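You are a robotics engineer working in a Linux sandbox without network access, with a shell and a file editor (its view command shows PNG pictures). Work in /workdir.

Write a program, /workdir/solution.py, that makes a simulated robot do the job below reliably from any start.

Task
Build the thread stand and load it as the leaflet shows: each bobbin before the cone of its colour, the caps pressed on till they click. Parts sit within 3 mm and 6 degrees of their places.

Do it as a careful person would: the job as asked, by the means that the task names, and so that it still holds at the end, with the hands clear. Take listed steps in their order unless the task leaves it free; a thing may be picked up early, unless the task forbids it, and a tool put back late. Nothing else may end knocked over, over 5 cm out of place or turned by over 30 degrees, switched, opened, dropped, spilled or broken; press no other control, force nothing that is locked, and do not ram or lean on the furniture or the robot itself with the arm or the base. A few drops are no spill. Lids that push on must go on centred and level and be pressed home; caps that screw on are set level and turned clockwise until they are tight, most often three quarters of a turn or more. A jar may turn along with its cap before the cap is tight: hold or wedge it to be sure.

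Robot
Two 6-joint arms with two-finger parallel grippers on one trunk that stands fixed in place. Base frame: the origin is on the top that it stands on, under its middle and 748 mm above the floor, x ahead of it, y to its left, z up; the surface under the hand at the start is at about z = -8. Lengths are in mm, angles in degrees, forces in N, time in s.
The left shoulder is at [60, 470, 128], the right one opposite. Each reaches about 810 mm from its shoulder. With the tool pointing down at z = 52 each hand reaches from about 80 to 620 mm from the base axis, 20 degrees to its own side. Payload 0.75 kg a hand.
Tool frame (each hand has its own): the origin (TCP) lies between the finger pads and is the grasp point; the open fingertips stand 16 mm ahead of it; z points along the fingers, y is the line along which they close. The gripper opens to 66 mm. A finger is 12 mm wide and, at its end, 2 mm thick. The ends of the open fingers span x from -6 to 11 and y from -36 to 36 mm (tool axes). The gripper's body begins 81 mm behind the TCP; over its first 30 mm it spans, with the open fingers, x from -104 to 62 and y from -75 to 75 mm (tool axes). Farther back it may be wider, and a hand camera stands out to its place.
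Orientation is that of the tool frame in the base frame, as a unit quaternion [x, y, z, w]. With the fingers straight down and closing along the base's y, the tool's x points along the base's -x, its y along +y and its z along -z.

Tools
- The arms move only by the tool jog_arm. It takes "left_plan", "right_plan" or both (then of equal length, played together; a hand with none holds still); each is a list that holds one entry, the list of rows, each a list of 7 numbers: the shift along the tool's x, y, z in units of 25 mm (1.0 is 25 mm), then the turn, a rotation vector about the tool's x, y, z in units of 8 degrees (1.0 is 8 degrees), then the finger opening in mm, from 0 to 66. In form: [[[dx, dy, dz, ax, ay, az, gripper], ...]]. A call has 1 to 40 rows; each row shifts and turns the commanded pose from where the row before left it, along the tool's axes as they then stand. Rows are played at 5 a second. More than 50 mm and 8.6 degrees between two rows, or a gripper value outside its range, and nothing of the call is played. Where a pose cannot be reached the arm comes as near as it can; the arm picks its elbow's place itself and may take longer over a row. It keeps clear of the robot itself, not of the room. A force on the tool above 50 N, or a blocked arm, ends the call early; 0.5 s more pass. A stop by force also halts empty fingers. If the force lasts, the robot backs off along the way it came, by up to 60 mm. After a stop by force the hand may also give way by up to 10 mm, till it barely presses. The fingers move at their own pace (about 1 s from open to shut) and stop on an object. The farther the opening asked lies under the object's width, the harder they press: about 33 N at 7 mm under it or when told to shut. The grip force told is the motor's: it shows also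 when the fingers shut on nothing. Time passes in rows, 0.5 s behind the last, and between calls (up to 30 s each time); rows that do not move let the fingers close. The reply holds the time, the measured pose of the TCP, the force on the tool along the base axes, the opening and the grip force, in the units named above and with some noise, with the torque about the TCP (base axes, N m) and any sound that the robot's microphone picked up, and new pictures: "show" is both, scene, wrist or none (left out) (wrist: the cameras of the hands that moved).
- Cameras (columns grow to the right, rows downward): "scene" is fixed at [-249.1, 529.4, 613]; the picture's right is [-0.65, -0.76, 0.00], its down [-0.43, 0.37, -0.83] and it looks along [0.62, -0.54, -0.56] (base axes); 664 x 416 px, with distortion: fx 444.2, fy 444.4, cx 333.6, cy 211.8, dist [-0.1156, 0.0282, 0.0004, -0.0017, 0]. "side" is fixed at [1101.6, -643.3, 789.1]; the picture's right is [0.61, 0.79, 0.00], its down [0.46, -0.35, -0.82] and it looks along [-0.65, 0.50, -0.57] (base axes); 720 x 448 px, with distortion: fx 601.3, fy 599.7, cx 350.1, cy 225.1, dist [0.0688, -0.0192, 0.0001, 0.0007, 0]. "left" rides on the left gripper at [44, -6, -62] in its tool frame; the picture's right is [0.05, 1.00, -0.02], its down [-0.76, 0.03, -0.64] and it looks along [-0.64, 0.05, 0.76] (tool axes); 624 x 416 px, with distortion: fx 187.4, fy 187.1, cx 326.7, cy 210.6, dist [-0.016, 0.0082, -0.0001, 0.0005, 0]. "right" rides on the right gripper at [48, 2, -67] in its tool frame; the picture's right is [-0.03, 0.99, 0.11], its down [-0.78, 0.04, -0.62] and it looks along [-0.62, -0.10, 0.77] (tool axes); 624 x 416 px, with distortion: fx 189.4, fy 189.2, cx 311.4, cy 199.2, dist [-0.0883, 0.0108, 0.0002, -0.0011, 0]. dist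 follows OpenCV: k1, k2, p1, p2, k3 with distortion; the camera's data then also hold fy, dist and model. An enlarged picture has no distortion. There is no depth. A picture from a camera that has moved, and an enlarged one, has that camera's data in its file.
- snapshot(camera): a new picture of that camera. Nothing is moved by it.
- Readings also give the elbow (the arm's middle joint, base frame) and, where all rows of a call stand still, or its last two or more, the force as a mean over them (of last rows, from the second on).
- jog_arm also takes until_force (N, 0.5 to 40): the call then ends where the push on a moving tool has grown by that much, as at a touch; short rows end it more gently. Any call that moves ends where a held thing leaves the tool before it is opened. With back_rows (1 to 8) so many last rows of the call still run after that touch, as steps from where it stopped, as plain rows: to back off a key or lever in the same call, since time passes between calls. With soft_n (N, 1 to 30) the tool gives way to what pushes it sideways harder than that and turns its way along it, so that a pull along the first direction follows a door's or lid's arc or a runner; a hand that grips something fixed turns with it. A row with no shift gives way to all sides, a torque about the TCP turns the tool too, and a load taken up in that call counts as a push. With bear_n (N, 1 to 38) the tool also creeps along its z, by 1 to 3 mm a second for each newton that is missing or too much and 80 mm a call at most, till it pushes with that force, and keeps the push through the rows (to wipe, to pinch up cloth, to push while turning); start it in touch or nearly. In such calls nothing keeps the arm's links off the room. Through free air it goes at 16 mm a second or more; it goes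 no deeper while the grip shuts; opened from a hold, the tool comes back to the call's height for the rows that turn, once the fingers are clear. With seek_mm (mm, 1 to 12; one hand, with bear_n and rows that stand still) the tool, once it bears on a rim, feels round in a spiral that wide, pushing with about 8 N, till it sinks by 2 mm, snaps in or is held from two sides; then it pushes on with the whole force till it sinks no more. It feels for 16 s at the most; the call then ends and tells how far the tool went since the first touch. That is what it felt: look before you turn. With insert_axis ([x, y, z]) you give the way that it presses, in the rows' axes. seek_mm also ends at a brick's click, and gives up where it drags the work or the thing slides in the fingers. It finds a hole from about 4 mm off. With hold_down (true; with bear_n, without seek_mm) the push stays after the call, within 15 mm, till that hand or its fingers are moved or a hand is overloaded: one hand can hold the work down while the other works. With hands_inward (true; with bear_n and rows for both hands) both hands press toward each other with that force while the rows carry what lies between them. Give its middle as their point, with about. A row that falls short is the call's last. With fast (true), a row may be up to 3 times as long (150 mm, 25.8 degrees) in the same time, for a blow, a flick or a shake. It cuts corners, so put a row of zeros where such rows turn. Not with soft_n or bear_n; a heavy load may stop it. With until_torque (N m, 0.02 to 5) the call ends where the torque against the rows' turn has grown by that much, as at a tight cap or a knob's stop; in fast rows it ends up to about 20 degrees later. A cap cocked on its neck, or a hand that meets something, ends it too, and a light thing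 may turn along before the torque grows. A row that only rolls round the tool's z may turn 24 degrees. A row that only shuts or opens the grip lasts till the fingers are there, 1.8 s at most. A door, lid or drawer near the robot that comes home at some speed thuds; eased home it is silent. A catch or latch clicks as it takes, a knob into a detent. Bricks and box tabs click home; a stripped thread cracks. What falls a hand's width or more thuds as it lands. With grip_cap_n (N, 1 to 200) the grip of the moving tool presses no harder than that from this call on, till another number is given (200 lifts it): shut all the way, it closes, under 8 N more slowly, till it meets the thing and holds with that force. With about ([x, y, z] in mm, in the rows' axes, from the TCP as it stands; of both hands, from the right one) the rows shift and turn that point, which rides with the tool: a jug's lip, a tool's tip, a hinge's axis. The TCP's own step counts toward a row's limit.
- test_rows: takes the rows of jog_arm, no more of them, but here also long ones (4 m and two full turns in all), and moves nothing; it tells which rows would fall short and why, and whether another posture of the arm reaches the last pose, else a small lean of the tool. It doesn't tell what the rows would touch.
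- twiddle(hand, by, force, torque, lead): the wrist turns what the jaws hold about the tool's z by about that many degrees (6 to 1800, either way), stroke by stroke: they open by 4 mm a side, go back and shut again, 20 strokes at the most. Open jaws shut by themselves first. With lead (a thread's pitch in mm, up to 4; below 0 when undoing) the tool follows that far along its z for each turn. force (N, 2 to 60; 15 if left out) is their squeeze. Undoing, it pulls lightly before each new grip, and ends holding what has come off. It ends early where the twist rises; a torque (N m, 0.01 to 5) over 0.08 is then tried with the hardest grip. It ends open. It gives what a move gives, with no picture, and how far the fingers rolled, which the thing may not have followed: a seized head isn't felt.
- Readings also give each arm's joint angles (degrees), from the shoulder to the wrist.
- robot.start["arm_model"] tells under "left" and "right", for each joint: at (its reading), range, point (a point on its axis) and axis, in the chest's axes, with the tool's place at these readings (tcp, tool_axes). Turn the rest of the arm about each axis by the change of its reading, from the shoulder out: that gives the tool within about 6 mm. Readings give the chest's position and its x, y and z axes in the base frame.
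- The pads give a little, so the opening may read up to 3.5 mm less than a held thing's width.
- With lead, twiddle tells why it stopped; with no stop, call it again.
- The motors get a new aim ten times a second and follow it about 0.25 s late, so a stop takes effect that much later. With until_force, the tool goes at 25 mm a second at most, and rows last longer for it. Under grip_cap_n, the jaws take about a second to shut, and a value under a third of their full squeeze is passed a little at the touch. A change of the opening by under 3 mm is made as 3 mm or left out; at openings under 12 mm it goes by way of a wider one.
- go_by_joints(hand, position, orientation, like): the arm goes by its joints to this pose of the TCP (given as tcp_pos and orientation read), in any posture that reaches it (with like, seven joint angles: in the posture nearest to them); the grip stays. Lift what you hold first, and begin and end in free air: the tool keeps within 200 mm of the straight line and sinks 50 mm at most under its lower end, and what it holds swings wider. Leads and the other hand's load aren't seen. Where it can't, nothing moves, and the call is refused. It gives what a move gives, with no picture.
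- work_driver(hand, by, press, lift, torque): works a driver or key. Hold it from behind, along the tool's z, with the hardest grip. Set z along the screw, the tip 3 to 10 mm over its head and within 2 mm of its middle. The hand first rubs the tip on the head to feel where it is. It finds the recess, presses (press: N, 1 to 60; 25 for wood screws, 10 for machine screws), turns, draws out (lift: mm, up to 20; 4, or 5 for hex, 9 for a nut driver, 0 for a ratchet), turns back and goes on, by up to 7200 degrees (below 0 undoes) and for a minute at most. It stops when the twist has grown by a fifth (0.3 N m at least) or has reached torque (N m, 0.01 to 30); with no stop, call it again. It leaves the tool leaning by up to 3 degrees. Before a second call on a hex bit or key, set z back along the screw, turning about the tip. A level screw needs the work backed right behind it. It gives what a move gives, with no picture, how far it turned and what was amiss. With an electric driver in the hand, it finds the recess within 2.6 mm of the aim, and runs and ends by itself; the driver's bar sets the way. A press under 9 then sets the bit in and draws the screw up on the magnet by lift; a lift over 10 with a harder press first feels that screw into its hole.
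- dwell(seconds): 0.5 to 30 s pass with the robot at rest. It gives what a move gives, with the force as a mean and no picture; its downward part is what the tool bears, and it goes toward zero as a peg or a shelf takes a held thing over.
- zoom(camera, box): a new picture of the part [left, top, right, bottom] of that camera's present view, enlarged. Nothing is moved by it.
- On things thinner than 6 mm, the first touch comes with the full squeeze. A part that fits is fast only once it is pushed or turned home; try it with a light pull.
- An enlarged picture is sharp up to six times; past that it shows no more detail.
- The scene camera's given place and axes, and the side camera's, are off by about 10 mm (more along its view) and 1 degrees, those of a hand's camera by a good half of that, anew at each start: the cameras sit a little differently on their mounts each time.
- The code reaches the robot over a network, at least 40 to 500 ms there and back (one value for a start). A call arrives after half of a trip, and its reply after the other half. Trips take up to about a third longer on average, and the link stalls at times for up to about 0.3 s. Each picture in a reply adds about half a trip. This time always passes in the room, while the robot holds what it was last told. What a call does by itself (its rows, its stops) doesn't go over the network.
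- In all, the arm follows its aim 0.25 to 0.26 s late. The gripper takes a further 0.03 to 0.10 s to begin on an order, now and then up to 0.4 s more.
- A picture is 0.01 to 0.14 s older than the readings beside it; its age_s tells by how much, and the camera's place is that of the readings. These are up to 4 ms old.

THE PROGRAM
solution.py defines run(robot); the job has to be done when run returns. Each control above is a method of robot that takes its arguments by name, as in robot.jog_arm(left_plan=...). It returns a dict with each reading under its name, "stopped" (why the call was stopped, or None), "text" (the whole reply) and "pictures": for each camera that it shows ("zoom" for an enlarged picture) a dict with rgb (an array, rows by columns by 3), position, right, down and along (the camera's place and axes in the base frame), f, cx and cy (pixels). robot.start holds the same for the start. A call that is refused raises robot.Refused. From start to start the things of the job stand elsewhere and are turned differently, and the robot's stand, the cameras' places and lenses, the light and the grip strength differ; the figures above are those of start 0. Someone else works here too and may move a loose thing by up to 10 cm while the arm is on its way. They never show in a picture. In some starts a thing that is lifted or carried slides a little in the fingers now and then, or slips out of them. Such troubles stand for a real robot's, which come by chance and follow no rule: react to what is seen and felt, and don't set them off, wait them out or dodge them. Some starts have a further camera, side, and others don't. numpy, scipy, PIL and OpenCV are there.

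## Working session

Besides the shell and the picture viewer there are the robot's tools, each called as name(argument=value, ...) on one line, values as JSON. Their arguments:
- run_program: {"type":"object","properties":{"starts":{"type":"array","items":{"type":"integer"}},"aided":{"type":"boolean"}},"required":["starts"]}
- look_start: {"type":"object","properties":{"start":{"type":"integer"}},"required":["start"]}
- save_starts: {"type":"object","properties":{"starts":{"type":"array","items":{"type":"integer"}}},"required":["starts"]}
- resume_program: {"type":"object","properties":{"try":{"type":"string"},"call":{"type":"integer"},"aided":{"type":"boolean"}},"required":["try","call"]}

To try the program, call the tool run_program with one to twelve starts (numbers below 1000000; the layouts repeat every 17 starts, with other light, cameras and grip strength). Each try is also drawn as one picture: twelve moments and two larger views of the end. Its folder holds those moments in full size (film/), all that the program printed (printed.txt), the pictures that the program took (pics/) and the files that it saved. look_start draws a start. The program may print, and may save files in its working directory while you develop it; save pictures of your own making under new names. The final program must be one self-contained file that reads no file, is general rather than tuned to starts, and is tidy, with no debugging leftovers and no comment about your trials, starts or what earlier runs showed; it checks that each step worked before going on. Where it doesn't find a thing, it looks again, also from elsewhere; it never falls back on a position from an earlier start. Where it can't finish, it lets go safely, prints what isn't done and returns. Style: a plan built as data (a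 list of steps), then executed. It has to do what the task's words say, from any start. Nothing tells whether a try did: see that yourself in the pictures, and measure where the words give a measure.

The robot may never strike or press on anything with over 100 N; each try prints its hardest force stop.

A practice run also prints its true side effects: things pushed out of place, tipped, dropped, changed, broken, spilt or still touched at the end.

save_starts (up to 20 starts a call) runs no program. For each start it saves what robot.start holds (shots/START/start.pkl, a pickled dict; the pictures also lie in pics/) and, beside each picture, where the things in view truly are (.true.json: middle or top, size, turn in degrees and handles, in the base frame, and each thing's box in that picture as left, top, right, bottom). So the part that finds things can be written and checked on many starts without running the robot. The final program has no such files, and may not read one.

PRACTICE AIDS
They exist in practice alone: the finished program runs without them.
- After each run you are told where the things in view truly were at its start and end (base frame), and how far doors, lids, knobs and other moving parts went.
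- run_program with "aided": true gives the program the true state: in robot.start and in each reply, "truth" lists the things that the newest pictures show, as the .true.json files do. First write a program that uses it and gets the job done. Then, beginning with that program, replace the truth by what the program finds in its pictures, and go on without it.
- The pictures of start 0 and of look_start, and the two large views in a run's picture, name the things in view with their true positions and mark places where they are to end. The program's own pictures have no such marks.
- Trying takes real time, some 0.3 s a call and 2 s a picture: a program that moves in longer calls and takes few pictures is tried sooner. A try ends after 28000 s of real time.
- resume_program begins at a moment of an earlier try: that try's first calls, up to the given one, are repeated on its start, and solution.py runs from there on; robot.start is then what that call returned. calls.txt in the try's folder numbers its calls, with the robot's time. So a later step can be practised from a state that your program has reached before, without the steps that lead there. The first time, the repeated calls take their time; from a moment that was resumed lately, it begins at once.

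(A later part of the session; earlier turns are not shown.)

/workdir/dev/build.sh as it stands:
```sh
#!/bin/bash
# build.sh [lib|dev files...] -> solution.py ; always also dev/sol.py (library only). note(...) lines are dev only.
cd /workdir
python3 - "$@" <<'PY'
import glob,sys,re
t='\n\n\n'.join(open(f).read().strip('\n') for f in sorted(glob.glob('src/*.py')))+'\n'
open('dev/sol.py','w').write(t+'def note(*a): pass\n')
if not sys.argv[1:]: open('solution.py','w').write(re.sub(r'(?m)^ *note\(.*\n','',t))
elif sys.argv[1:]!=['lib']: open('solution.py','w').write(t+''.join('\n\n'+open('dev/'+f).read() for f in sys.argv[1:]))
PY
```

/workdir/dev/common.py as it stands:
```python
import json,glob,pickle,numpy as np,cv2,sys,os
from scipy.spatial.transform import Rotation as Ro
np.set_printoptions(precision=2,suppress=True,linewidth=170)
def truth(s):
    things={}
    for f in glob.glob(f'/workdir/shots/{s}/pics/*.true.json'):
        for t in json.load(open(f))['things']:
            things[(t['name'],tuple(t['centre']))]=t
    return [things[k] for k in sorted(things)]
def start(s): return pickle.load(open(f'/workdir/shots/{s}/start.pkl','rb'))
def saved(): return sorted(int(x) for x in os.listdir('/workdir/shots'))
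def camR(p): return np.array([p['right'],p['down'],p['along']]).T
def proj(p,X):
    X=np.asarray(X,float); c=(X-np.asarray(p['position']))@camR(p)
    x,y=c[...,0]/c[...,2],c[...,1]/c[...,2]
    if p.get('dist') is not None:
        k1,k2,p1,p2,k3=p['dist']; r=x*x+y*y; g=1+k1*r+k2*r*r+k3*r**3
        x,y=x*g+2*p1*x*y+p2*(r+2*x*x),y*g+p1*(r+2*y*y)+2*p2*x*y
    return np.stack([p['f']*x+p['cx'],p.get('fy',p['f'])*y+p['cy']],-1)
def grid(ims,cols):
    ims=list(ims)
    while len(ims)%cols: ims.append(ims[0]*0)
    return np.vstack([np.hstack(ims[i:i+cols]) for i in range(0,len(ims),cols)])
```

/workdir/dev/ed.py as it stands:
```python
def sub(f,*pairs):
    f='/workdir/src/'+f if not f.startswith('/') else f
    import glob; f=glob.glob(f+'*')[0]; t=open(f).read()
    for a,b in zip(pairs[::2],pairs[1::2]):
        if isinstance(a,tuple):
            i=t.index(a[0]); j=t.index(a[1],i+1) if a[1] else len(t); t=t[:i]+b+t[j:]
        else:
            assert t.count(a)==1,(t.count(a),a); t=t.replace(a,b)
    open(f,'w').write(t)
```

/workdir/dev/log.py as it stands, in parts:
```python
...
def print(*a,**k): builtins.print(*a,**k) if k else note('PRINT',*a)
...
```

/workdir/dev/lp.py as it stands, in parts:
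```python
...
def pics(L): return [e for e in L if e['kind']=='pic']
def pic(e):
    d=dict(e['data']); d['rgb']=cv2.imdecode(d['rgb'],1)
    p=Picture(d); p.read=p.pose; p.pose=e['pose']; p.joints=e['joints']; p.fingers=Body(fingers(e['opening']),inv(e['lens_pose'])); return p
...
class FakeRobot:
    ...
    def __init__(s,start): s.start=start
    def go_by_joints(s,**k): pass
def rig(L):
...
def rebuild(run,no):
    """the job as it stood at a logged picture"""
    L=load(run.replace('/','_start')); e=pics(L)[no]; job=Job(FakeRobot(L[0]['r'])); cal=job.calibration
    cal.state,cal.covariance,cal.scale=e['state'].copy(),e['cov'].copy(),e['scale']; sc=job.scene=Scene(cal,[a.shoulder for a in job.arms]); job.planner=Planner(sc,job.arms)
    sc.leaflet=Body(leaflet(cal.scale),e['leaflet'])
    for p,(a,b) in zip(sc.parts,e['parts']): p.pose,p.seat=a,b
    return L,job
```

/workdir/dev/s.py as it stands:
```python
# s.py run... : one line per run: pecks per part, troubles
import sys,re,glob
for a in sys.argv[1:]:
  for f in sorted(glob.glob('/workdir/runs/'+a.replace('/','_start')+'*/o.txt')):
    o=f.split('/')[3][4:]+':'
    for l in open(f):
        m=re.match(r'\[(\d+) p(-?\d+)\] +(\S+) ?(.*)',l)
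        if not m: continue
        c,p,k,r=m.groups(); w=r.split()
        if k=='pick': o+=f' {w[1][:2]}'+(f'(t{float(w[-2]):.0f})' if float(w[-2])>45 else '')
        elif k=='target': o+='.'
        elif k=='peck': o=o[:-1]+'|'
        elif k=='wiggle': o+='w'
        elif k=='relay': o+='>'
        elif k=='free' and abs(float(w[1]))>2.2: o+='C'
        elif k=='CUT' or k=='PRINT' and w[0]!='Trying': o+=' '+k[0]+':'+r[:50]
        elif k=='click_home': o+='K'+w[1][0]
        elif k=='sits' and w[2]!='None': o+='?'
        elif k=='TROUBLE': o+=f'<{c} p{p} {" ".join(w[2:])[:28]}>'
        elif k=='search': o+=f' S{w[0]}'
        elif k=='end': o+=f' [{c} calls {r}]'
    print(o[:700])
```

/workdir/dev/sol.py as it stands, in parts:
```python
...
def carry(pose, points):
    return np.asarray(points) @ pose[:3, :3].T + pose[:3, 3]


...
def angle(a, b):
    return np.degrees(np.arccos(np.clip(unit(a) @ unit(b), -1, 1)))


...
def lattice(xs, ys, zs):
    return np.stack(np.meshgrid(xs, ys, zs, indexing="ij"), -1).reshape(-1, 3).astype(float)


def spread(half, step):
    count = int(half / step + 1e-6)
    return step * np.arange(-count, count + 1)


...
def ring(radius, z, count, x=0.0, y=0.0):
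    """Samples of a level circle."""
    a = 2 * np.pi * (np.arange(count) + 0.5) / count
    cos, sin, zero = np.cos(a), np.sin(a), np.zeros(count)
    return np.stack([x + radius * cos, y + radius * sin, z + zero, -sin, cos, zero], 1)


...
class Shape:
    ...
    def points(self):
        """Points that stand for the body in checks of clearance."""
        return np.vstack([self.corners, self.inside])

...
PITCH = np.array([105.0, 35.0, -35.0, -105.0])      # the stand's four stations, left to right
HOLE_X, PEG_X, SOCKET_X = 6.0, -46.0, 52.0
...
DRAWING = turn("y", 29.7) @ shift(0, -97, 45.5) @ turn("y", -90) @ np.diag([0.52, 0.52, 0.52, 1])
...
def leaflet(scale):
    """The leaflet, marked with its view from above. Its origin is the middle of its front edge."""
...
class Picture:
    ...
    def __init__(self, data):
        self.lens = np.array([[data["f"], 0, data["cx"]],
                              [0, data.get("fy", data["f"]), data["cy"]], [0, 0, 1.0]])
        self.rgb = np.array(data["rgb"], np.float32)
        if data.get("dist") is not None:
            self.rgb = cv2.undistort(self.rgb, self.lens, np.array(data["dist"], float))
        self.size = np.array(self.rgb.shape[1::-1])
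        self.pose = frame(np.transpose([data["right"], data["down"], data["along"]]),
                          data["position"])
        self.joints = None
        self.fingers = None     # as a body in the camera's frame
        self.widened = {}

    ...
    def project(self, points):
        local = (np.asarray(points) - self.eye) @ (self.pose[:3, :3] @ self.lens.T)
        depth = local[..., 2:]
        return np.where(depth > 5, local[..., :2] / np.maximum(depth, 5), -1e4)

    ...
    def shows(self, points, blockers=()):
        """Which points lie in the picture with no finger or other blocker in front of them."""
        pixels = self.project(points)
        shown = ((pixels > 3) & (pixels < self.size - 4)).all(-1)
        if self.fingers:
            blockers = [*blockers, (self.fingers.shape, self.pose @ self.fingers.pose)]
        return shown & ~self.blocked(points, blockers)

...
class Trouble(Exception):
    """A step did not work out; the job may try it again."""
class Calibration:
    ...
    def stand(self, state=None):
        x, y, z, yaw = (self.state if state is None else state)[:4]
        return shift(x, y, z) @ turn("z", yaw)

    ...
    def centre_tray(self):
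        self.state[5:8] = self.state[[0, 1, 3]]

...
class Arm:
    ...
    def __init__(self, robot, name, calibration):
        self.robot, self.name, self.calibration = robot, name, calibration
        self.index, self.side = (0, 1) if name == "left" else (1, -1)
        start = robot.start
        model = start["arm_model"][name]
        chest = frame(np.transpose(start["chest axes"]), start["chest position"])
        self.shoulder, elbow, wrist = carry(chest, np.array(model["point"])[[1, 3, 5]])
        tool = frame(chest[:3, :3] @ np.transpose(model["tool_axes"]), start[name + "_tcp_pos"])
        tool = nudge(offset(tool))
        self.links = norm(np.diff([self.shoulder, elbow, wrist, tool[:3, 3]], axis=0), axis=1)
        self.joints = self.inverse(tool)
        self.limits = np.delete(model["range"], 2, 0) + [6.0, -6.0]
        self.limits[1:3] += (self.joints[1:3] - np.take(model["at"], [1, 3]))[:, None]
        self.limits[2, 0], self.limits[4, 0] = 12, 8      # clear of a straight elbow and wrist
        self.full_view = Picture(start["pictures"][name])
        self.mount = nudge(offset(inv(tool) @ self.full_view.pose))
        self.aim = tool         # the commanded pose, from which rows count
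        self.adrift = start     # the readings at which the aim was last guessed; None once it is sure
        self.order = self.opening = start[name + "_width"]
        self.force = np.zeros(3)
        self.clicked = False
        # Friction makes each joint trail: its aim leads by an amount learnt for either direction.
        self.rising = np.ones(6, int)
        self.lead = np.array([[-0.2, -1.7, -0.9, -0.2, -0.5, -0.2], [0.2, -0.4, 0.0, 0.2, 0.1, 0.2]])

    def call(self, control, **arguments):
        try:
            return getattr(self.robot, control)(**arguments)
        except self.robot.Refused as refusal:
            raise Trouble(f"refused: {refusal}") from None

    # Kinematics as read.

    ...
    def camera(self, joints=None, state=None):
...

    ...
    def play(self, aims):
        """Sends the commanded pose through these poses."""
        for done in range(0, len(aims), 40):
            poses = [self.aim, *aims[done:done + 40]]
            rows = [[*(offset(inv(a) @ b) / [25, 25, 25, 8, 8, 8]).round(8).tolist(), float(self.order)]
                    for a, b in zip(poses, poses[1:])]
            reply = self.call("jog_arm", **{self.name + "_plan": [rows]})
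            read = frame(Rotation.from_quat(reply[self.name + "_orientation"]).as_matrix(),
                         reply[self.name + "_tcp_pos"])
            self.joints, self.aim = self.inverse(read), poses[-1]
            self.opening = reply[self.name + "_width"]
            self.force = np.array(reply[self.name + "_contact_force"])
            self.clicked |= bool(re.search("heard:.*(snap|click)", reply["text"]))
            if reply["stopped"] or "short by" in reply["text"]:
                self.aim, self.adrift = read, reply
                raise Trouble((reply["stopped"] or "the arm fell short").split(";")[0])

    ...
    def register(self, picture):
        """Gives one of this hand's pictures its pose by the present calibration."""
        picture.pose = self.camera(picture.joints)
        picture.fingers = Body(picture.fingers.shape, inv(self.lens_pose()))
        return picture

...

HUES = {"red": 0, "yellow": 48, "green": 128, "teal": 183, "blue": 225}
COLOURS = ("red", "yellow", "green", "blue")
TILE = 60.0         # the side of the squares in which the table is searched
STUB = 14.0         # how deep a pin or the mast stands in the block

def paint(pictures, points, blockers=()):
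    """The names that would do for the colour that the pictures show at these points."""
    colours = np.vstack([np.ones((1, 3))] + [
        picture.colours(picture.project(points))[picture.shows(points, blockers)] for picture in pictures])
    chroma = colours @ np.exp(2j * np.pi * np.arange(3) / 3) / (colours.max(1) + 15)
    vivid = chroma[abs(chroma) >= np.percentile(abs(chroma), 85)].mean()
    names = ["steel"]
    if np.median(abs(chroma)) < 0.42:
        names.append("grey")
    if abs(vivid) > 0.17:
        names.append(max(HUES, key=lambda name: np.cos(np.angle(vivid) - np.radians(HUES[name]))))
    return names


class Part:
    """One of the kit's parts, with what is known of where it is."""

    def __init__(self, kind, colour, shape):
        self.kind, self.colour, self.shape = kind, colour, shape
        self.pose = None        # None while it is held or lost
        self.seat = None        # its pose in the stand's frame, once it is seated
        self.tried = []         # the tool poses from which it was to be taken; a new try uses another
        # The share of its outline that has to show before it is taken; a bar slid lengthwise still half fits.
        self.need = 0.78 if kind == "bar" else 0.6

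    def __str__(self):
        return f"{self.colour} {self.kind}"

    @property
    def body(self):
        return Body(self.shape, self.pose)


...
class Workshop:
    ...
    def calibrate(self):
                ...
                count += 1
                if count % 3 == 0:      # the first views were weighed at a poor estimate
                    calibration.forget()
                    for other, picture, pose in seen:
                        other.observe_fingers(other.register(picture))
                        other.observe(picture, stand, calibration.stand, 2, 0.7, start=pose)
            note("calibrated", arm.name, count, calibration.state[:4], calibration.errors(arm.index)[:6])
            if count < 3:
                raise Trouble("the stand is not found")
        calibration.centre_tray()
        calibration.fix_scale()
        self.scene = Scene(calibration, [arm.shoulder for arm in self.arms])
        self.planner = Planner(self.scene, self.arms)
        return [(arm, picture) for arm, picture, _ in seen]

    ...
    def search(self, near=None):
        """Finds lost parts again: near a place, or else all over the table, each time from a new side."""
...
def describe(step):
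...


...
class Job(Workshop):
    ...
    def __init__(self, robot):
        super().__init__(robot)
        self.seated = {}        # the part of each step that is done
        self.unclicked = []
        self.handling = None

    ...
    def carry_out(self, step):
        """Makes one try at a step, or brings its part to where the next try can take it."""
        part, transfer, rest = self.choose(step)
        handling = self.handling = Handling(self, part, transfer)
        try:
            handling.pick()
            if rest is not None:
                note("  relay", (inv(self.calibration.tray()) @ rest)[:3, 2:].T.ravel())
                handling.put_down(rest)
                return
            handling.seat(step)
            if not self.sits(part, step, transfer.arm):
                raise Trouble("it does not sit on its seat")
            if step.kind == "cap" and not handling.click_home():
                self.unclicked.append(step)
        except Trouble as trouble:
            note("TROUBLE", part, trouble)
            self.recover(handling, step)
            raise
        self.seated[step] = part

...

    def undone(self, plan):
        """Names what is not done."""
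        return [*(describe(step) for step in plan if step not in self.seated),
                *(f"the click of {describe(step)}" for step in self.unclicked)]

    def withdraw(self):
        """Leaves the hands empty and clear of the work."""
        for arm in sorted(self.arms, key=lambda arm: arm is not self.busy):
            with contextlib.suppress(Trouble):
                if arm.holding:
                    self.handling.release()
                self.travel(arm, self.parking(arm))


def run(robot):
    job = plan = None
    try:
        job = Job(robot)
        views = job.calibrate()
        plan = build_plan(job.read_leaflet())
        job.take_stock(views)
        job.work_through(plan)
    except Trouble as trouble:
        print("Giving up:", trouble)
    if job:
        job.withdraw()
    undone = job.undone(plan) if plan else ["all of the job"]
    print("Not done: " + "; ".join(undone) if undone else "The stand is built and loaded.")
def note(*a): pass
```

```bash
cd /workdir && ls runs/028_start194 runs/029_start194; head -c 2500 runs/028_start194/printed.txt; grep -n -B28 -A8 "click_home 36 False" runs/027_start194/o.txt | cut -c1-170
```

```text
runs/028_start194:
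calls.txt
film
film.png
pics
printed.txt
solution.py

runs/029_start194:
calls.txt
film
film.png
pics
printed.txt
solution.py
['3.44 times; it has an f, cx and cy of its own']
[{'name': 'spool cap', 'centre': [343.0, 29.0, 95.0], 'size': [25.0, 25.0, 18.0], 'yaw': -105.0, 'tilt': 0, 'foot_top_z': [86.0, 104.0]}]
['taken']
[{'name': 'spool cap', 'centre': [343.0, 29.0, 95.0], 'size': [25.0, 25.0, 18.0], 'yaw': -105.0, 'tilt': 0, 'foot_top_z': [86.0, 104.0]}]
['time: 1251.2']
[{'name': 'spool cap', 'centre': [343.0, 29.0, 95.0], 'size': [25.0, 25.0, 18.0], 'yaw': -105.0, 'tilt': 0, 'foot_top_z': [86.0, 104.0]}]
['taken']
[{'name': 'spool cap', 'centre': [343.0, 29.0, 95.0], 'size': [25.0, 25.0, 18.0], 'yaw': -105.0, 'tilt': 0, 'foot_top_z': [86.0, 104.0]}, {'name': 'spool cap', 'centre': [350.0, -103.0, 95.0], 'size': [25.0, 25.0, 18.0], 'yaw': -5.0, 'tilt': 0, 'foot_top_z': [86.0, 104.0]}]
281-[625 p112]    !! ['heard: snap']
282-[625 p112]       push 16.10 [-0.2 -0.5 -1.1]
283-[625 p112]    press 36 16.10 [-0.2 -0.5 -1.1]
284-[628 p112]   click_home 36 True
285-[630 p113] pick grey cap left 0.09 0.90 [0.7 -1.1 2.5] tilt 5.00 False
286-[631 p113]       off [0.3 -1.4 0.9]
287-[632 p113]       off [0.3 0.0 -0.1]
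288-[633 p113]   at [-0.5 0.3 0.4]
289-[638 p115]   load 0.87 74 [1.0 0.5 1.4 0.3 -0.5 -0.0]
290-[638 p115]   target 0.80 0 [0.6 -0.3 0.3] stand True [-0.0 -0.4 0.0]
291-[644 p115]     poise 5 2.85 [0.3 0.3] [-2.1 2.6 -0.7] 1.80
292-[647 p115]   peck [0.5 -0.9 -1.5] 4.20 2.06
293-[648 p115]   wiggle [-0.7 -0.2 -7.2] -1.20 2.88
294-[653 p116]   load 0.88 74 [-0.1 -0.2 0.1 -0.0 0.7 -0.0]
295-[653 p116]   miss [-0.1 -0.3 0.5] 3.96
296-[653 p116]    press 0 5.60 [-0.1 -0.3 0.5]
297-[655 p116]   home [0.0 -0.3 0.2] False
298-[657 p117]   free [1.0 -1.0 -1.0] 0.57
299-[660 p118]   sits grey cap None 0.87 [0.4 -0.1 0.4 0.2 -0.0 0.0]
300-[666 p118]     poise 3 3.70 [0.2 -0.4] [0.6 0.4 0.8] 1.50
301-[670 p118]       push 12.00 [-0.0 -0.2 -0.2]
302-[671 p118]       push 16.60 [0.0 -0.4 -0.3]
303-[672 p118]       push 20.90 [0.1 -0.2 -0.3]
304-[673 p118]       push 24.00 [-0.0 -0.4 -0.4]
305-[674 p118]       push 31.00 [0.2 -0.5 -0.6]
306-[675 p118]       push 32.60 [-0.2 0.1 -0.6]
307-[676 p118]       push 38.70 [-0.2 -0.0 -0.7]
308-[676 p118]    press 36 38.70 [-0.2 -0.0 -0.7]
309:[679 p118]   click_home 36 False
310-[684 p118]     poise 2 2.17 [0.4 -0.1] [-0.8 1.1 0.3] 1.90
311-[687 p118]       push 9.30 [0.0 -0.4 -0.1]
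312-[688 p118]       push 14.90 [0.1 -0.4 -0.2]
313-[689 p118]       push 18.10 [-0.1 -0.2 -0.3]
314-[690 p118]       push 21.50 [-0.1 -0.3 -0.4]
315-[691 p118]       push 26.70 [-0.1 -0.4 -0.5]
316-[692 p118]       push 31.40 [-0.2 -0.5 -0.5]
317-[693 p118]       push 34.50 [-0.4 -0.1 -0.6]
```

```bash
cd /workdir/dev && grep -h click_home ../runs/02[2-7]_*/o.txt | awk '{print $4,$5}' | sort | uniq -c; python3 - <<'E'
from ed import sub
sub('40',
'''HUES = {"red": 0, "yellow": 48, "green": 128, "teal": 183, "blue": 225}
COLOURS = ("red", "yellow", "green", "blue")
''','''HUES = {"red": -3, "yellow": 46, "green": 125, "teal": 185, "blue": 230}
COLOURS = ("red", "yellow", "green", "blue")
CREAM = np.array([1.04, 1.02, 0.94])        # the tint of the stand's plate
''',
('def paint(','class Part'),
'''def samples(pictures, points, blockers=()):
    """The colours that the pictures show at these points."""
    return np.vstack([np.ones((1, 3))] + [
        picture.gains * picture.colours(picture.project(points))[picture.shows(points, blockers)]
        for picture in pictures])


def white_balance(pictures, stand):
    """The gains that undo a camera's colour cast, by how it shows the stand's plate."""
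    plate = np.median(samples(pictures, carry(stand, lattice(spread(50, 10), spread(120, 10), [0]))), 0)
    return CREAM * plate.mean() / plate


def paint(pictures, points, blockers=()):
    """The names that would do for the colour at these points; that of the nearest thread comes last."""
    colours = samples(pictures, points, blockers)
    chroma = colours @ np.exp(2j * np.pi * np.arange(3) / 3) / (colours.max(1) + 15)
    vivid = chroma[abs(chroma) >= np.percentile(abs(chroma), 85)].mean()
    off = {name: abs(np.angle(vivid / np.exp(1j * np.radians(hue)), deg=True)) for name, hue in HUES.items()}
    names = ["steel"] + ["grey"] * bool(np.median(abs(chroma)) < 0.42)
    if abs(vivid) > 0.15:
        names += ["teal"] * bool(off["teal"] < 32) + [min(COLOURS, key=off.get)]
    return names


''')
sub('20','''        self.joints = None
''','''        self.joints = None
        self.gains = np.ones(3)
''')
sub('30','''        self.force = np.zeros(3)
''','''        self.force = np.zeros(3)
        self.gains = np.ones(3)     # of the camera's red, green and blue
''',
'''        picture.pose = self.camera(picture.joints)
''','''        picture.pose, picture.gains = self.camera(picture.joints), self.gains
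''',
'''        try:
            return getattr(self.robot, control)(**arguments)
        except self.robot.Refused as refusal:
            raise Trouble(f"refused: {refusal}") from None
''','''        """Calls one of the robot's controls, and listens for a click."""
        try:
            reply = getattr(self.robot, control)(**arguments)
        except self.robot.Refused as refusal:
            raise Trouble(f"refused: {refusal}") from None
        self.clicked |= bool(re.search("heard:.*(snap|click)", reply["text"]))
        return reply
''',
'''            self.clicked |= bool(re.search("heard:.*(snap|click)", reply["text"]))
            if reply["stopped"]''','''            if reply["stopped"]''')
sub('55','''                raise Trouble("the stand is not found")
        calibration.centre_tray()
''','''                raise Trouble("the stand is not found")
            arm.gains = white_balance([arm.register(entry[1]) for entry in seen[-count:]], calibration.stand())
        calibration.centre_tray()
''')
sub('60','''                self.unclicked.append(step)
''','''                print(f"No click was heard from {describe(step)}, though it was pressed down hard.")
''','''        self.unclicked = []
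''','',
('    def undone(self, plan)','    def withdraw'),'',
'''    undone = job.undone(plan) if plan else ["all of the job"]
''','''    undone = [describe(step) for step in plan if step not in job.seated] if plan else ["all of the job"]
''')
E
sed -i 's/    def go_by_joints(s,\*\*k): pass/    def go_by_joints(s,**k): return {"text":""}/' lp.py; ./build.sh log.py; grep -n "go_by_joints" mc.py rp.py | head
```

```text
      2 36 False
    143 36 True
      2 42 False
      1 42 True
```

```bash
cd /workdir && cd dev && python3 - <<'E'
from lp import *
L,job=rebuild('027/193',12)
E=pics(L)
print([e['tag'][:4] for e in E])
cal=job.calibration
for a in job.arms:
    ps=[a.register(pic(e)) for e in E if e['tag']=='calibrate' and e['hand']==a.name]
    a.gains=white_balance(ps,cal.stand()); print(a.gains)
a=job.arms[1]
for e in E:
    if e['tag']=='read_leaflet':
        P=a.register(pic(e)); shape=leaflet(0.96)
        import re
        pose=E[-1]['leaflet']
        print([paint([P],carry(pose,float(re.search(r'leaflet (\d\.\d+)',open('/workdir/runs/027_start193/o.txt').read())[1])*carry(DRAWING, ring(6.5, 0, 12, PEG_X, y)[:, :3]))) for y in PITCH])
E
```

```text
['cali', 'cali', 'cali', 'cali', 'cali', 'cali', 'cali', 'cali', 'cali', 'cali', 'cali', 'cali', 'read', 'read', 'read', 'read']
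[0.89 1.03 1.12]
[0.84 1.04 1.2 ]
[['steel', 'grey', 'red'], ['steel', 'grey', 'yellow'], ['steel', 'grey', 'green'], ['steel', 'grey', 'blue']]
[['steel', 'red'], ['steel', 'yellow'], ['steel', 'grey', 'green'], ['steel', 'grey', 'blue']]
[['steel', 'red'], ['steel', 'yellow'], ['steel', 'grey', 'green'], ['steel', 'grey', 'blue']]
[['steel', 'grey'], ['steel', 'grey', 'yellow'], ['steel', 'grey', 'green'], ['steel', 'grey', 'blue']]
```

run_program(starts=[193,195,196,197,198,199,200,201])

```text
start 193: the program ran to its end; ended at 1446 s after 743 calls; force stops 0; side effects: none; picture: runs/030_start193/film.png
truly, at the start (base frame, mm): thread stand base middle [337.0, 4.0, 46.0], turned -100.0 degrees; spool pin middle [398.0, 266.0, 52.0], turned -23.0 degrees; red thread cone middle [187.0, -162.0, 35.0], turned 129.0 degrees; red bobbin middle [280.0, -261.0, 9.0], turned 38.0 degrees; spool pin middle [458.0, 400.0, 45.0], turned -88.0 degrees; yellow thread cone middle [312.0, -187.0, 35.0], turned -146.0 degrees; yellow bobbin middle [574.0, -273.0, 3.0], turned -19.0 degrees; spool pin middle [387.0, 205.0, 52.0], turned -17.0 degrees; green thread cone middle [484.0, -286.0, 29.0], turned -34.0 degrees; green bobbin middle [325.0, -340.0, 9.0], turned 69.0 degrees; spool pin middle [448.0, 194.0, 52.0], turned -68.0 degrees; blue thread cone middle [372.0, -194.0, 35.0], turned 26.0 degrees; blue bobbin middle [193.0, -314.0, 9.0], turned -28.0 degrees; mast rod middle [439.0, 319.0, 53.0], turned -103.0 degrees; thread guide bar middle [218.0, 25.0, 10.0], turned -100.0 degrees; spool cap middle [360.0, 322.0, 13.0], turned 69.0 degrees
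truly, at the end (base frame, mm): thread stand base middle [337.0, 6.0, 46.0], turned -101.0 degrees; spool pin middle [337.0, -28.0, 58.0], turned -56.0 degrees; red thread cone middle [363.0, 103.0, 60.0], turned 158.0 degrees; red bobbin middle [313.0, 114.0, 30.0], turned 84.0 degrees; spool pin middle [362.0, 104.0, 58.0], turned -131.0 degrees; yellow thread cone middle [350.0, 39.0, 60.0], turned -131.0 degrees; yellow bobbin middle [300.0, 48.0, 30.0], turned -6.0 degrees; spool pin middle [325.0, -94.0, 58.0], turned -37.0 degrees; green thread cone middle [337.0, -28.0, 60.0], turned -8.0 degrees; green bobbin middle [288.0, -18.0, 30.0], turned 83.0 degrees; spool pin middle [350.0, 37.0, 58.0], turned -87.0 degrees; blue thread cone middle [325.0, -94.0, 60.0], turned 41.0 degrees; blue bobbin middle [276.0, -85.0, 30.0], turned -9.0 degrees; mast rod middle [387.0, -3.0, 118.0], turned -138.0 degrees; thread guide bar middle [387.0, -3.0, 158.0], turned -101.0 degrees; spool cap middle [337.0, -28.0, 102.0], turned 34.0 degrees

start 195: the program ran to its end; ended at 1194 s after 709 calls; force stops 0; side effects: none; picture: runs/030_start195/film.png
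truly, at the start (base frame, mm): thread stand base middle [281.0, -8.0, 47.0], turned -93.0 degrees; spool pin middle [168.0, 330.0, 51.0], turned -67.0 degrees; red thread cone middle [342.0, -212.0, 36.0], turned -93.0 degrees; red bobbin middle [264.0, -394.0, 5.0], turned -179.0 degrees; spool pin middle [404.0, 360.0, 46.0], turned -35.0 degrees; yellow thread cone middle [268.0, -207.0, 36.0], turned -93.0 degrees; yellow bobbin middle [156.0, -252.0, 11.0], turned 177.0 degrees; spool pin middle [305.0, 191.0, 53.0], turned -74.0 degrees; green thread cone middle [345.0, -332.0, 36.0], turned -115.0 degrees; green bobbin middle [157.0, -329.0, 11.0], turned -69.0 degrees; spool pin middle [366.0, 188.0, 53.0], turned 149.0 degrees; blue thread cone middle [274.0, -286.0, 36.0], turned -76.0 degrees; blue bobbin middle [205.0, -382.0, 5.0], turned 40.0 degrees; mast rod middle [343.0, 308.0, 54.0], turned 159.0 degrees; thread guide bar middle [164.0, -1.0, 12.0], turned -93.0 degrees; spool cap middle [171.0, 269.0, 14.0], turned 143.0 degrees
truly, at the end (base frame, mm): thread stand base middle [281.0, -8.0, 47.0], turned -93.0 degrees; red thread cone middle [292.0, 91.0, 61.0], turned -109.0 degrees; red bobbin middle [244.0, 92.0, 32.0], turned -176.0 degrees; spool pin middle [285.0, -41.0, 59.0], turned -86.0 degrees; yellow thread cone middle [288.0, 26.0, 61.0], turned -97.0 degrees; yellow bobbin middle [240.0, 27.0, 32.0], turned 175.0 degrees; spool pin middle [282.0, -106.0, 59.0], turned -89.0 degrees; green thread cone middle [285.0, -40.0, 61.0], turned -83.0 degrees; green bobbin middle [236.0, -38.0, 32.0], turned -59.0 degrees; spool pin middle [292.0, 90.0, 59.0], turned 134.0 degrees; blue thread cone middle [282.0, -105.0, 61.0],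 turned -82.0 degrees; blue bobbin middle [233.0, -104.0, 32.0], turned 38.0 degrees; mast rod middle [330.0, -11.0, 116.0], turned 107.0 degrees; thread guide bar middle [330.0, -11.0, 156.0], turned -93.0 degrees; spool cap middle [285.0, -41.0, 101.0], turned 139.0 degrees; spool cap middle [282.0, -106.0, 101.0], turned 172.0 degrees

start 196: the program ran to its end; ended at 1490 s after 718 calls; force stops 0; side effects: none; picture: runs/030_start196/film.png
truly, at the start (base frame, mm): thread stand base middle [333.0, -41.0, 39.0], turned -86.0 degrees; spool pin middle [387.0, 352.0, 38.0], turned 179.0 degrees; red thread cone middle [421.0, -239.0, 28.0], turned -86.0 degrees; red bobbin middle [284.0, -354.0, 3.0], turned 125.0 degrees; spool pin middle [166.0, 244.0, 44.0], turned -59.0 degrees; yellow thread cone middle [345.0, -244.0, 28.0], turned -86.0 degrees; yellow bobbin middle [334.0, -422.0, -3.0], turned 72.0 degrees; spool pin middle [333.0, 162.0, 45.0], turned -40.0 degrees; green thread cone middle [345.0, -354.0, 28.0], turned 165.0 degrees; green bobbin middle [420.0, -359.0, 3.0], turned 90.0 degrees; spool pin middle [394.0, 166.0, 45.0], turned 131.0 degrees; blue thread cone middle [233.0, -275.0, 28.0], turned 161.0 degrees; blue bobbin middle [528.0, -282.0, -3.0], turned 116.0 degrees; mast rod middle [356.0, 284.0, 46.0], turned 70.0 degrees; thread guide bar middle [214.0, -49.0, 4.0], turned -86.0 degrees; spool cap middle [257.0, 285.0, 6.0], turned 109.0 degrees
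truly, at the end (base frame, mm): thread stand base middle [334.0, -41.0, 39.0], turned -86.0 degrees; spool pin middle [333.0, 59.0, 51.0], turned 135.0 degrees; red thread cone middle [333.0, 59.0, 53.0], turned -71.0 degrees; red bobbin middle [284.0, 56.0, 24.0], turned 166.0 degrees; spool pin middle [338.0, -8.0, 51.0], turned -56.0 degrees; yellow thread cone middle [338.0, -7.0, 53.0], turned -58.0 degrees; yellow bobbin middle [289.0, -10.0, 24.0], turned 63.0 degrees; spool pin middle [342.0, -73.0, 51.0], turned -49.0 degrees; green thread cone middle [342.0, -73.0, 53.0], turned -167.0 degrees; green bobbin middle [292.0, -76.0, 24.0], turned 131.0 degrees; spool pin middle [346.0, -140.0, 51.0], turned 136.0 degrees; blue thread cone middle [346.0, -139.0, 53.0], turned 164.0 degrees; blue bobbin middle [296.0, -142.0, 24.0], turned 83.0 degrees; mast rod middle [382.0, -38.0, 110.0], turned 26.0 degrees; thread guide bar middle [382.0, -38.0, 149.0], turned -87.0 degrees; spool cap middle [338.0, -8.0, 94.0], turned 101.0 degrees

start 197: the program ran to its end; ended at 1382 s after 711 calls; force stops 0; side effects: none; picture: runs/030_start197/film.png
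truly, at the start (base frame, mm): thread stand base middle [325.0, -15.0, 39.0], turned -84.0 degrees; spool pin middle [310.0, 248.0, 46.0], turned -9.0 degrees; red thread cone middle [420.0, -208.0, 29.0], turned -84.0 degrees; red bobbin middle [372.0, -394.0, -2.0], turned 107.0 degrees; spool pin middle [342.0, 365.0, 39.0], turned -63.0 degrees; yellow thread cone middle [345.0, -216.0, 29.0], turned -84.0 degrees; yellow bobbin middle [463.0, -325.0, 4.0], turned -61.0 degrees; spool pin middle [317.0, 187.0, 46.0], turned 130.0 degrees; green thread cone middle [299.0, -341.0, 29.0], turned 63.0 degrees; green bobbin middle [208.0, -223.0, 4.0], turned -150.0 degrees; spool pin middle [377.0, 194.0, 46.0], turned 68.0 degrees; blue thread cone middle [397.0, -296.0, 29.0], turned 180.0 degrees; blue bobbin middle [414.0, -348.0, 4.0], turned 114.0 degrees; mast rod middle [335.0, 309.0, 47.0], turned 5.0 degrees; thread guide bar middle [207.0, -27.0, 5.0], turned -84.0 degrees; spool cap middle [156.0, 356.0, 1.0], turned -77.0 degrees
truly, at the end (base frame, mm): thread stand base middle [326.0, -13.0, 39.0], turned -85.0 degrees; spool pin middle [323.0, 86.0, 52.0], turned -14.0 degrees; red thread cone middle [323.0, 87.0, 54.0], turned -52.0 degrees; red bobbin middle [274.0, 82.0, 24.0], turned 144.0 degrees; spool pin middle [329.0, 21.0, 52.0], turned -112.0 degrees; yellow thread cone middle [328.0, 21.0, 54.0], turned -53.0 degrees; yellow bobbin middle [280.0, 17.0, 24.0], turned -4.0 degrees; spool pin middle [341.0, -110.0, 52.0], turned 111.0 degrees; green thread cone middle [335.0, -43.0, 54.0], turned 92.0 degrees; green bobbin middle [286.0, -49.0, 24.0], turned -107.0 degrees; spool pin middle [335.0, -45.0, 52.0], turned 34.0 degrees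; blue thread cone middle [341.0, -109.0, 54.0], turned -150.0 degrees; blue bobbin middle [292.0, -114.0, 24.0], turned 73.0 degrees; mast rod middle [375.0, -8.0, 110.0], turned -25.0 degrees; thread guide bar middle [375.0, -8.0, 149.0], turned -85.0 degrees; spool cap middle [323.0, 86.0, 94.0], turned -148.0 degrees

start 198: the program ran to its end; ended at 1320 s after 739 calls; force stops 0; side effects: none; picture: runs/030_start198/film.png
truly, at the start (base frame, mm): thread stand base middle [297.0, -13.0, 44.0], turned -91.0 degrees; spool pin middle [393.0, 347.0, 53.0], turned -90.0 degrees; red thread cone middle [390.0, -346.0, 33.0], turned -155.0 degrees; red bobbin middle [226.0, -311.0, 7.0], turned -23.0 degrees; spool pin middle [463.0, 270.0, 7.0], turned 125.0 degrees; yellow thread cone middle [353.0, -214.0, 33.0], turned -89.0 degrees; yellow bobbin middle [234.0, -255.0, 7.0], turned -87.0 degrees; spool pin middle [314.0, 196.0, 51.0], turned 154.0 degrees; green thread cone middle [274.0, -312.0, 33.0], turned 174.0 degrees; green bobbin middle [177.0, -229.0, 7.0], turned 83.0 degrees; spool pin middle [378.0, 196.0, 51.0], turned 0.0 degrees; blue thread cone middle [300.0, -211.0, 33.0], turned -176.0 degrees; blue bobbin middle [331.0, -264.0, 7.0], turned 120.0 degrees; mast rod middle [348.0, 320.0, 52.0], turned -147.0 degrees; thread guide bar middle [175.0, -11.0, 8.0], turned -91.0 degrees; spool cap middle [157.0, 340.0, 10.0], turned 27.0 degrees
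truly, at the end (base frame, mm): thread stand base middle [297.0, -13.0, 44.0], turned -91.0 degrees; spool pin middle [304.0, 22.0, 57.0], turned -125.0 degrees; red thread cone middle [305.0, 90.0, 59.0], turned -89.0 degrees; red bobbin middle [254.0, 91.0, 28.0], turned 48.0 degrees; spool pin middle [305.0, 89.0, 57.0], turned -122.0 degrees; yellow thread cone middle [304.0, 23.0, 59.0], turned -51.0 degrees; yellow bobbin middle [253.0, 23.0, 28.0], turned -98.0 degrees; spool pin middle [303.0, -47.0, 57.0], turned 143.0 degrees; green thread cone middle [303.0, -46.0, 59.0], turned -159.0 degrees; green bobbin middle [252.0, -45.0, 28.0], turned 82.0 degrees; spool pin middle [302.0, -115.0, 57.0], turned -38.0 degrees; blue thread cone middle [302.0, -114.0, 59.0], turned -172.0 degrees; blue bobbin middle [250.0, -115.0, 28.0], turned -120.0 degrees; mast rod middle [348.0, -14.0, 117.0], turned -161.0 degrees; thread guide bar middle [348.0, -14.0, 158.0], turned -91.0 degrees; spool cap middle [305.0, 89.0, 101.0], turned 99.0 degrees

start 199: the program ran to its end; ended at 1287 s after 747 calls; force stops 0; side effects: none; picture: runs/030_start199/film.png
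truly, at the start (base frame, mm): thread stand base middle [296.0, -3.0, 43.0], turned -90.0 degrees; spool pin middle [304.0, 380.0, 42.0], turned -76.0 degrees; red thread cone middle [372.0, -210.0, 32.0], turned -90.0 degrees; red bobbin middle [511.0, -239.0, 0.0], turned 96.0 degrees; spool pin middle [502.0, 315.0, 6.0], turned -52.0 degrees; yellow thread cone middle [295.0, -210.0, 32.0], turned -90.0 degrees; yellow bobbin middle [155.0, -173.0, 6.0], turned -45.0 degrees; spool pin middle [311.0, 204.0, 49.0], turned 178.0 degrees; green thread cone middle [483.0, -294.0, 26.0], turned 177.0 degrees; green bobbin middle [210.0, -229.0, 6.0], turned -118.0 degrees; spool pin middle [373.0, 204.0, 49.0], turned 101.0 degrees; blue thread cone middle [349.0, -276.0, 32.0], turned 158.0 degrees; blue bobbin middle [346.0, -346.0, 6.0], turned 83.0 degrees; mast rod middle [343.0, 326.0, 50.0], turned 108.0 degrees; thread guide bar middle [175.0, -3.0, 7.0], turned -90.0 degrees; spool cap middle [239.0, 239.0, 9.0], turned -121.0 degrees
truly, at the end (base frame, mm): thread stand base middle [296.0, -3.0, 43.0], turned -90.0 degrees; spool pin middle [302.0, 30.0, 55.0], turned -124.0 degrees; red thread cone middle [303.0, 99.0, 57.0], turned -66.0 degrees; red bobbin middle [253.0, 99.0, 27.0], turned 72.0 degrees; spool pin middle [303.0, 98.0, 55.0], turned -147.0 degrees; yellow thread cone middle [302.0, 31.0, 57.0], turned -80.0 degrees; yellow bobbin middle [252.0, 31.0, 27.0], turned 4.0 degrees; spool pin middle [302.0, -37.0, 55.0], turned 164.0 degrees; green thread cone middle [303.0, -36.0, 57.0], turned -147.0 degrees; green bobbin middle [252.0, -37.0, 27.0], turned -118.0 degrees; spool pin middle [302.0, -105.0, 55.0], turned 76.0 degrees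; blue thread cone middle [303.0, -104.0, 57.0], turned 170.0 degrees; blue bobbin middle [252.0, -105.0, 27.0], turned 71.0 degrees; mast rod middle [346.0, -3.0, 115.0], turned 58.0 degrees; thread guide bar middle [346.0, -3.0, 155.0], turned -90.0 degrees; spool cap middle [302.0, -105.0, 99.0], turned -170.0 degrees

start 200: the program ran to its end; ended at 1817 s after 1022 calls; force stops 0; side effects: none; picture: runs/030_start200/film.png
truly, at the start (base frame, mm): thread stand base middle [358.0, -33.0, 43.0], turned -94.0 degrees; spool pin middle [476.0, 349.0, 42.0], turned 164.0 degrees; red thread cone middle [415.0, -237.0, 33.0], turned -94.0 degrees; red bobbin middle [257.0, -358.0, 8.0], turned 39.0 degrees; spool pin middle [494.0, 211.0, 52.0], turned 173.0 degrees; yellow thread cone middle [341.0, -232.0, 33.0], turned -94.0 degrees; yellow bobbin middle [277.0, -245.0, 8.0], turned 15.0 degrees; spool pin middle [288.0, 156.0, 13.0], turned -54.0 degrees; green thread cone middle [535.0, -331.0, 27.0], turned 58.0 degrees; green bobbin middle [212.0, -353.0, 8.0], turned 127.0 degrees; spool pin middle [446.0, 161.0, 49.0], turned 87.0 degrees; blue thread cone middle [410.0, -336.0, 33.0], turned 132.0 degrees; blue bobbin middle [361.0, -346.0, 8.0], turned 120.0 degrees; mast rod middle [425.0, 281.0, 50.0], turned -86.0 degrees; thread guide bar middle [241.0, -24.0, 9.0], turned -94.0 degrees; spool cap middle [343.0, 345.0, 5.0], turned -175.0 degrees
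truly, at the end (base frame, mm): thread stand base middle [358.0, -32.0, 43.0], turned -94.0 degrees; spool pin middle [372.0, 64.0, 55.0], turned 70.0 degrees; red thread cone middle [372.0, 65.0, 57.0], turned -62.0 degrees; red bobbin middle [323.0, 69.0, 28.0], turned 37.0 degrees; spool pin middle [367.0, -1.0, 55.0], turned 144.0 degrees; yellow thread cone middle [367.0, 0.0, 57.0], turned -75.0 degrees; yellow bobbin middle [318.0, 4.0, 28.0], turned 23.0 degrees; spool pin middle [362.0, -65.0, 55.0], turned 18.0 degrees; green thread cone middle [362.0, -65.0, 57.0], turned 105.0 degrees; green bobbin middle [313.0, -61.0, 28.0], turned 123.0 degrees; spool pin middle [357.0, -130.0, 55.0], turned 48.0 degrees; blue thread cone middle [357.0, -129.0, 57.0], turned 151.0 degrees; blue bobbin middle [308.0, -126.0, 28.0], turned 165.0 degrees; mast rod middle [406.0, -36.0, 113.0], turned -116.0 degrees; thread guide bar middle [406.0, -36.0, 152.0], turned -94.0 degrees; spool cap middle [367.0, -1.0, 97.0], turned -167.0 degrees

start 201: the program ran to its end; ended at 1500 s after 724 calls; force stops 0; side effects: none; picture: runs/030_start201/film.png
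truly, at the start (base frame, mm): thread stand base middle [352.0, -8.0, 43.0], turned -83.0 degrees; spool pin middle [481.0, 345.0, 6.0], turned -98.0 degrees; red thread cone middle [455.0, -209.0, 32.0], turned -83.0 degrees; red bobbin middle [440.0, -391.0, 0.0], turned 172.0 degrees; spool pin middle [398.0, 274.0, 50.0], turned -165.0 degrees; yellow thread cone middle [377.0, -218.0, 32.0], turned -83.0 degrees; yellow bobbin middle [602.0, -244.0, 0.0], turned -65.0 degrees; spool pin middle [342.0, 203.0, 50.0], turned -87.0 degrees; green thread cone middle [374.0, -302.0, 32.0], turned 81.0 degrees; green bobbin middle [485.0, -249.0, 6.0], turned 28.0 degrees; spool pin middle [405.0, 211.0, 50.0], turned -177.0 degrees; blue thread cone middle [473.0, -308.0, 32.0], turned 151.0 degrees; blue bobbin middle [375.0, -346.0, 6.0], turned -174.0 degrees; mast rod middle [359.0, 331.0, 51.0], turned 62.0 degrees; thread guide bar middle [230.0, -23.0, 7.0], turned -83.0 degrees; spool cap middle [266.0, 396.0, 3.0], turned -137.0 degrees
truly, at the end (base frame, mm): thread stand base middle [353.0, -7.0, 43.0], turned -84.0 degrees; spool pin middle [347.0, 96.0, 56.0], turned -7.0 degrees; red thread cone middle [347.0, 98.0, 58.0], turned -76.0 degrees; red bobbin middle [297.0, 91.0, 27.0], turned 156.0 degrees; spool pin middle [355.0, 28.0, 56.0], turned 178.0 degrees; yellow thread cone middle [355.0, 28.0, 58.0], turned -63.0 degrees; yellow bobbin middle [305.0, 23.0, 27.0], turned -21.0 degrees; spool pin middle [371.0, -109.0, 56.0], turned -78.0 degrees; green thread cone middle [363.0, -40.0, 58.0], turned 112.0 degrees; green bobbin middle [312.0, -46.0, 27.0], turned -24.0 degrees; spool pin middle [363.0, -40.0, 56.0], turned 154.0 degrees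; blue thread cone middle [371.0, -108.0, 58.0], turned 170.0 degrees; blue bobbin middle [320.0, -114.0, 27.0], turned 168.0 degrees; mast rod middle [404.0, -1.0, 117.0], turned 57.0 degrees; thread guide bar middle [404.0, -1.0, 158.0], turned -84.0 degrees; spool cap middle [355.0, 28.0, 101.0], turned -165.0 degrees
```

```bash
cd /workdir && python3 dev/s.py 030; python3 dev/margins.py 030 2>&1 | tail -30
```

```text
start193: bo| bo| bo| bo| pi| pi| pi| pi| co| co| co| co| ca|wKT ca|ww|KT ca|KT ca|KT ma| ba| P:The stand is built and loaded. [743 calls cpu 53 t 1446 mem 322]
start195: bo|ww bo| bo| bo| pi| pi| pi|w pi| co| co| co| co<411 p84 it is not where it was seen> S3 co| ca|KT ca|KT ca|KT ca|KT ma| ba| P:The stand is built and loaded. [709 calls cpu 51 t 1194 mem 317]
start196: bo| bo| bo| bo| pi|w pi| pi| pi| co| co| co| co| ca|KT ca|KT ca|KT ca|wKT ma| ba| P:The stand is built and loaded. [718 calls cpu 58 t 1489 mem 316]
start197: bo| bo|w bo| bo| pi|w pi| pi| pi| co| co| co| co| ca|KT ca|KT ca|KT ca|KT ma| ba| P:The stand is built and loaded. [711 calls cpu 56 t 1382 mem 323]
start198: bo| bo| bo|w bo| pi| pi| pi| pi(t95)> pi(t65)| co| co| co| co| ca|KT ca|wKT ca|KT ca|KT ma| ba| P:The stand is built and loaded. [739 calls cpu 148 t 1320 mem 347]
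start199: bo| bo| bo| bo| pi| pi| pi| pi(t95)> pi(t65)| co| co| co| co| ca|KT ca|KT ca|ww|wKT ca|wKT ma|w ba| P:The stand is built and loaded. [747 calls cpu 141 t 1287 mem 346]
start200: bo| bo..| bo| bo| pi|w pi|w pi|w pi(t65)|??<339 p77 it does not sit on its seat> S3 pi| co| co| co........<502 p122 it does not go onto its seat> S3 co........<568 p152 it does not go onto its seat> S3 co<589 p158 it is not where it was seen> S3?? S16 pi(t65)|w co| co| ca|KT ca|wKT ca|KT ca|KT ma| ba| P:The stand is built and loaded. [1022 calls cpu 288 t 1817 mem 493]
start201: bo| bo| bo| bo| pi| pi| pi| pi(t85)> pi(t65)|w co| co| co| co| ca| ca|KT ca| ca| ma| ba| P:The stand is built and loaded. [724 calls cpu 140 t 1500 mem 352]
pick sup     bob 0.94 0.91 201p32 | pin 0.90 0.65 200p81 | con 0.91 0.87 201p72 | cap 0.88 0.72 200p221 | mas 0.75 0.68 193p116 | bar 0.93 0.90 198p123
load sup     bob 0.90 0.80 195p43 | pin 0.93 0.59 200p72 | con 0.89 0.82 201p74 | cap 0.91 0.73 200p218 | mas 0.74 0.60 195p121 | bar 0.94 0.88 193p124
target sup   bob 0.85 0.66 196p25 | pin 0.98 0.51 200p72 | con 0.92 0.03 200p103 | cap 0.95 0.52 196p111 | mas 0.94 0.87 193p118 | bar 0.70 0.65 193p123
target shift bob 0.38 0.95 196p43 | pin 0.31 0.54 198p60 | con 0.63 4.61 200p151 | cap 0.50 1.88 201p116 | mas 0.99 1.08 193p118 | bar 0.39 1.58 197p125
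stand shift  bob 0.50 2.15 197p34 | pin 0.45 2.34 200p186 | con 0.36 2.06 198p72 | cap 0.56 1.43 201p98 | mas 0.48 0.85 197p120 | bar 1.16 1.40 196p122
home z       bob 1.65 6.10 195p43 | pin 0.45 4.60 193p49 | con 0.30 1.30 197p73 | cap 2.10 3.00 199p98 | mas 2.05 0.70 195p121 | bar 1.10 0.50 195p126
sits sup     bob 0.94 0.93 199p30 | pin 0.91 0.09 200p77 | con 0.90 0.85 199p88 | cap 0.90 0.83 195p105 | mas 0.73 0.65 200p231 | bar 0.86 0.83 199p130
sits xy      bob 0.72 3.02 197p31 | pin 0.60 6.02 200p76 | con 1.97 3.22 198p81 | cap 0.50 1.46 196p114 | mas 1.03 1.91 193p120 | bar 1.23 1.57 193p125
sits z       bob 1.60 3.10 195p39 | pin 0.40 3.70 200p165 | con 0.20 0.60 200p196 | cap 2.10 2.70 195p111 | mas 0.90 1.70 199p125 | bar 0.20 0.40 197p127
sits ang     bob 0.17 0.42 197p43 | pin 0.31 0.91 201p54 | con 0.92 1.34 199p88 | cap 0.22 0.32 201p113 | mas 0.43 0.72 200p231 | bar 0.44 0.91 199p130
```

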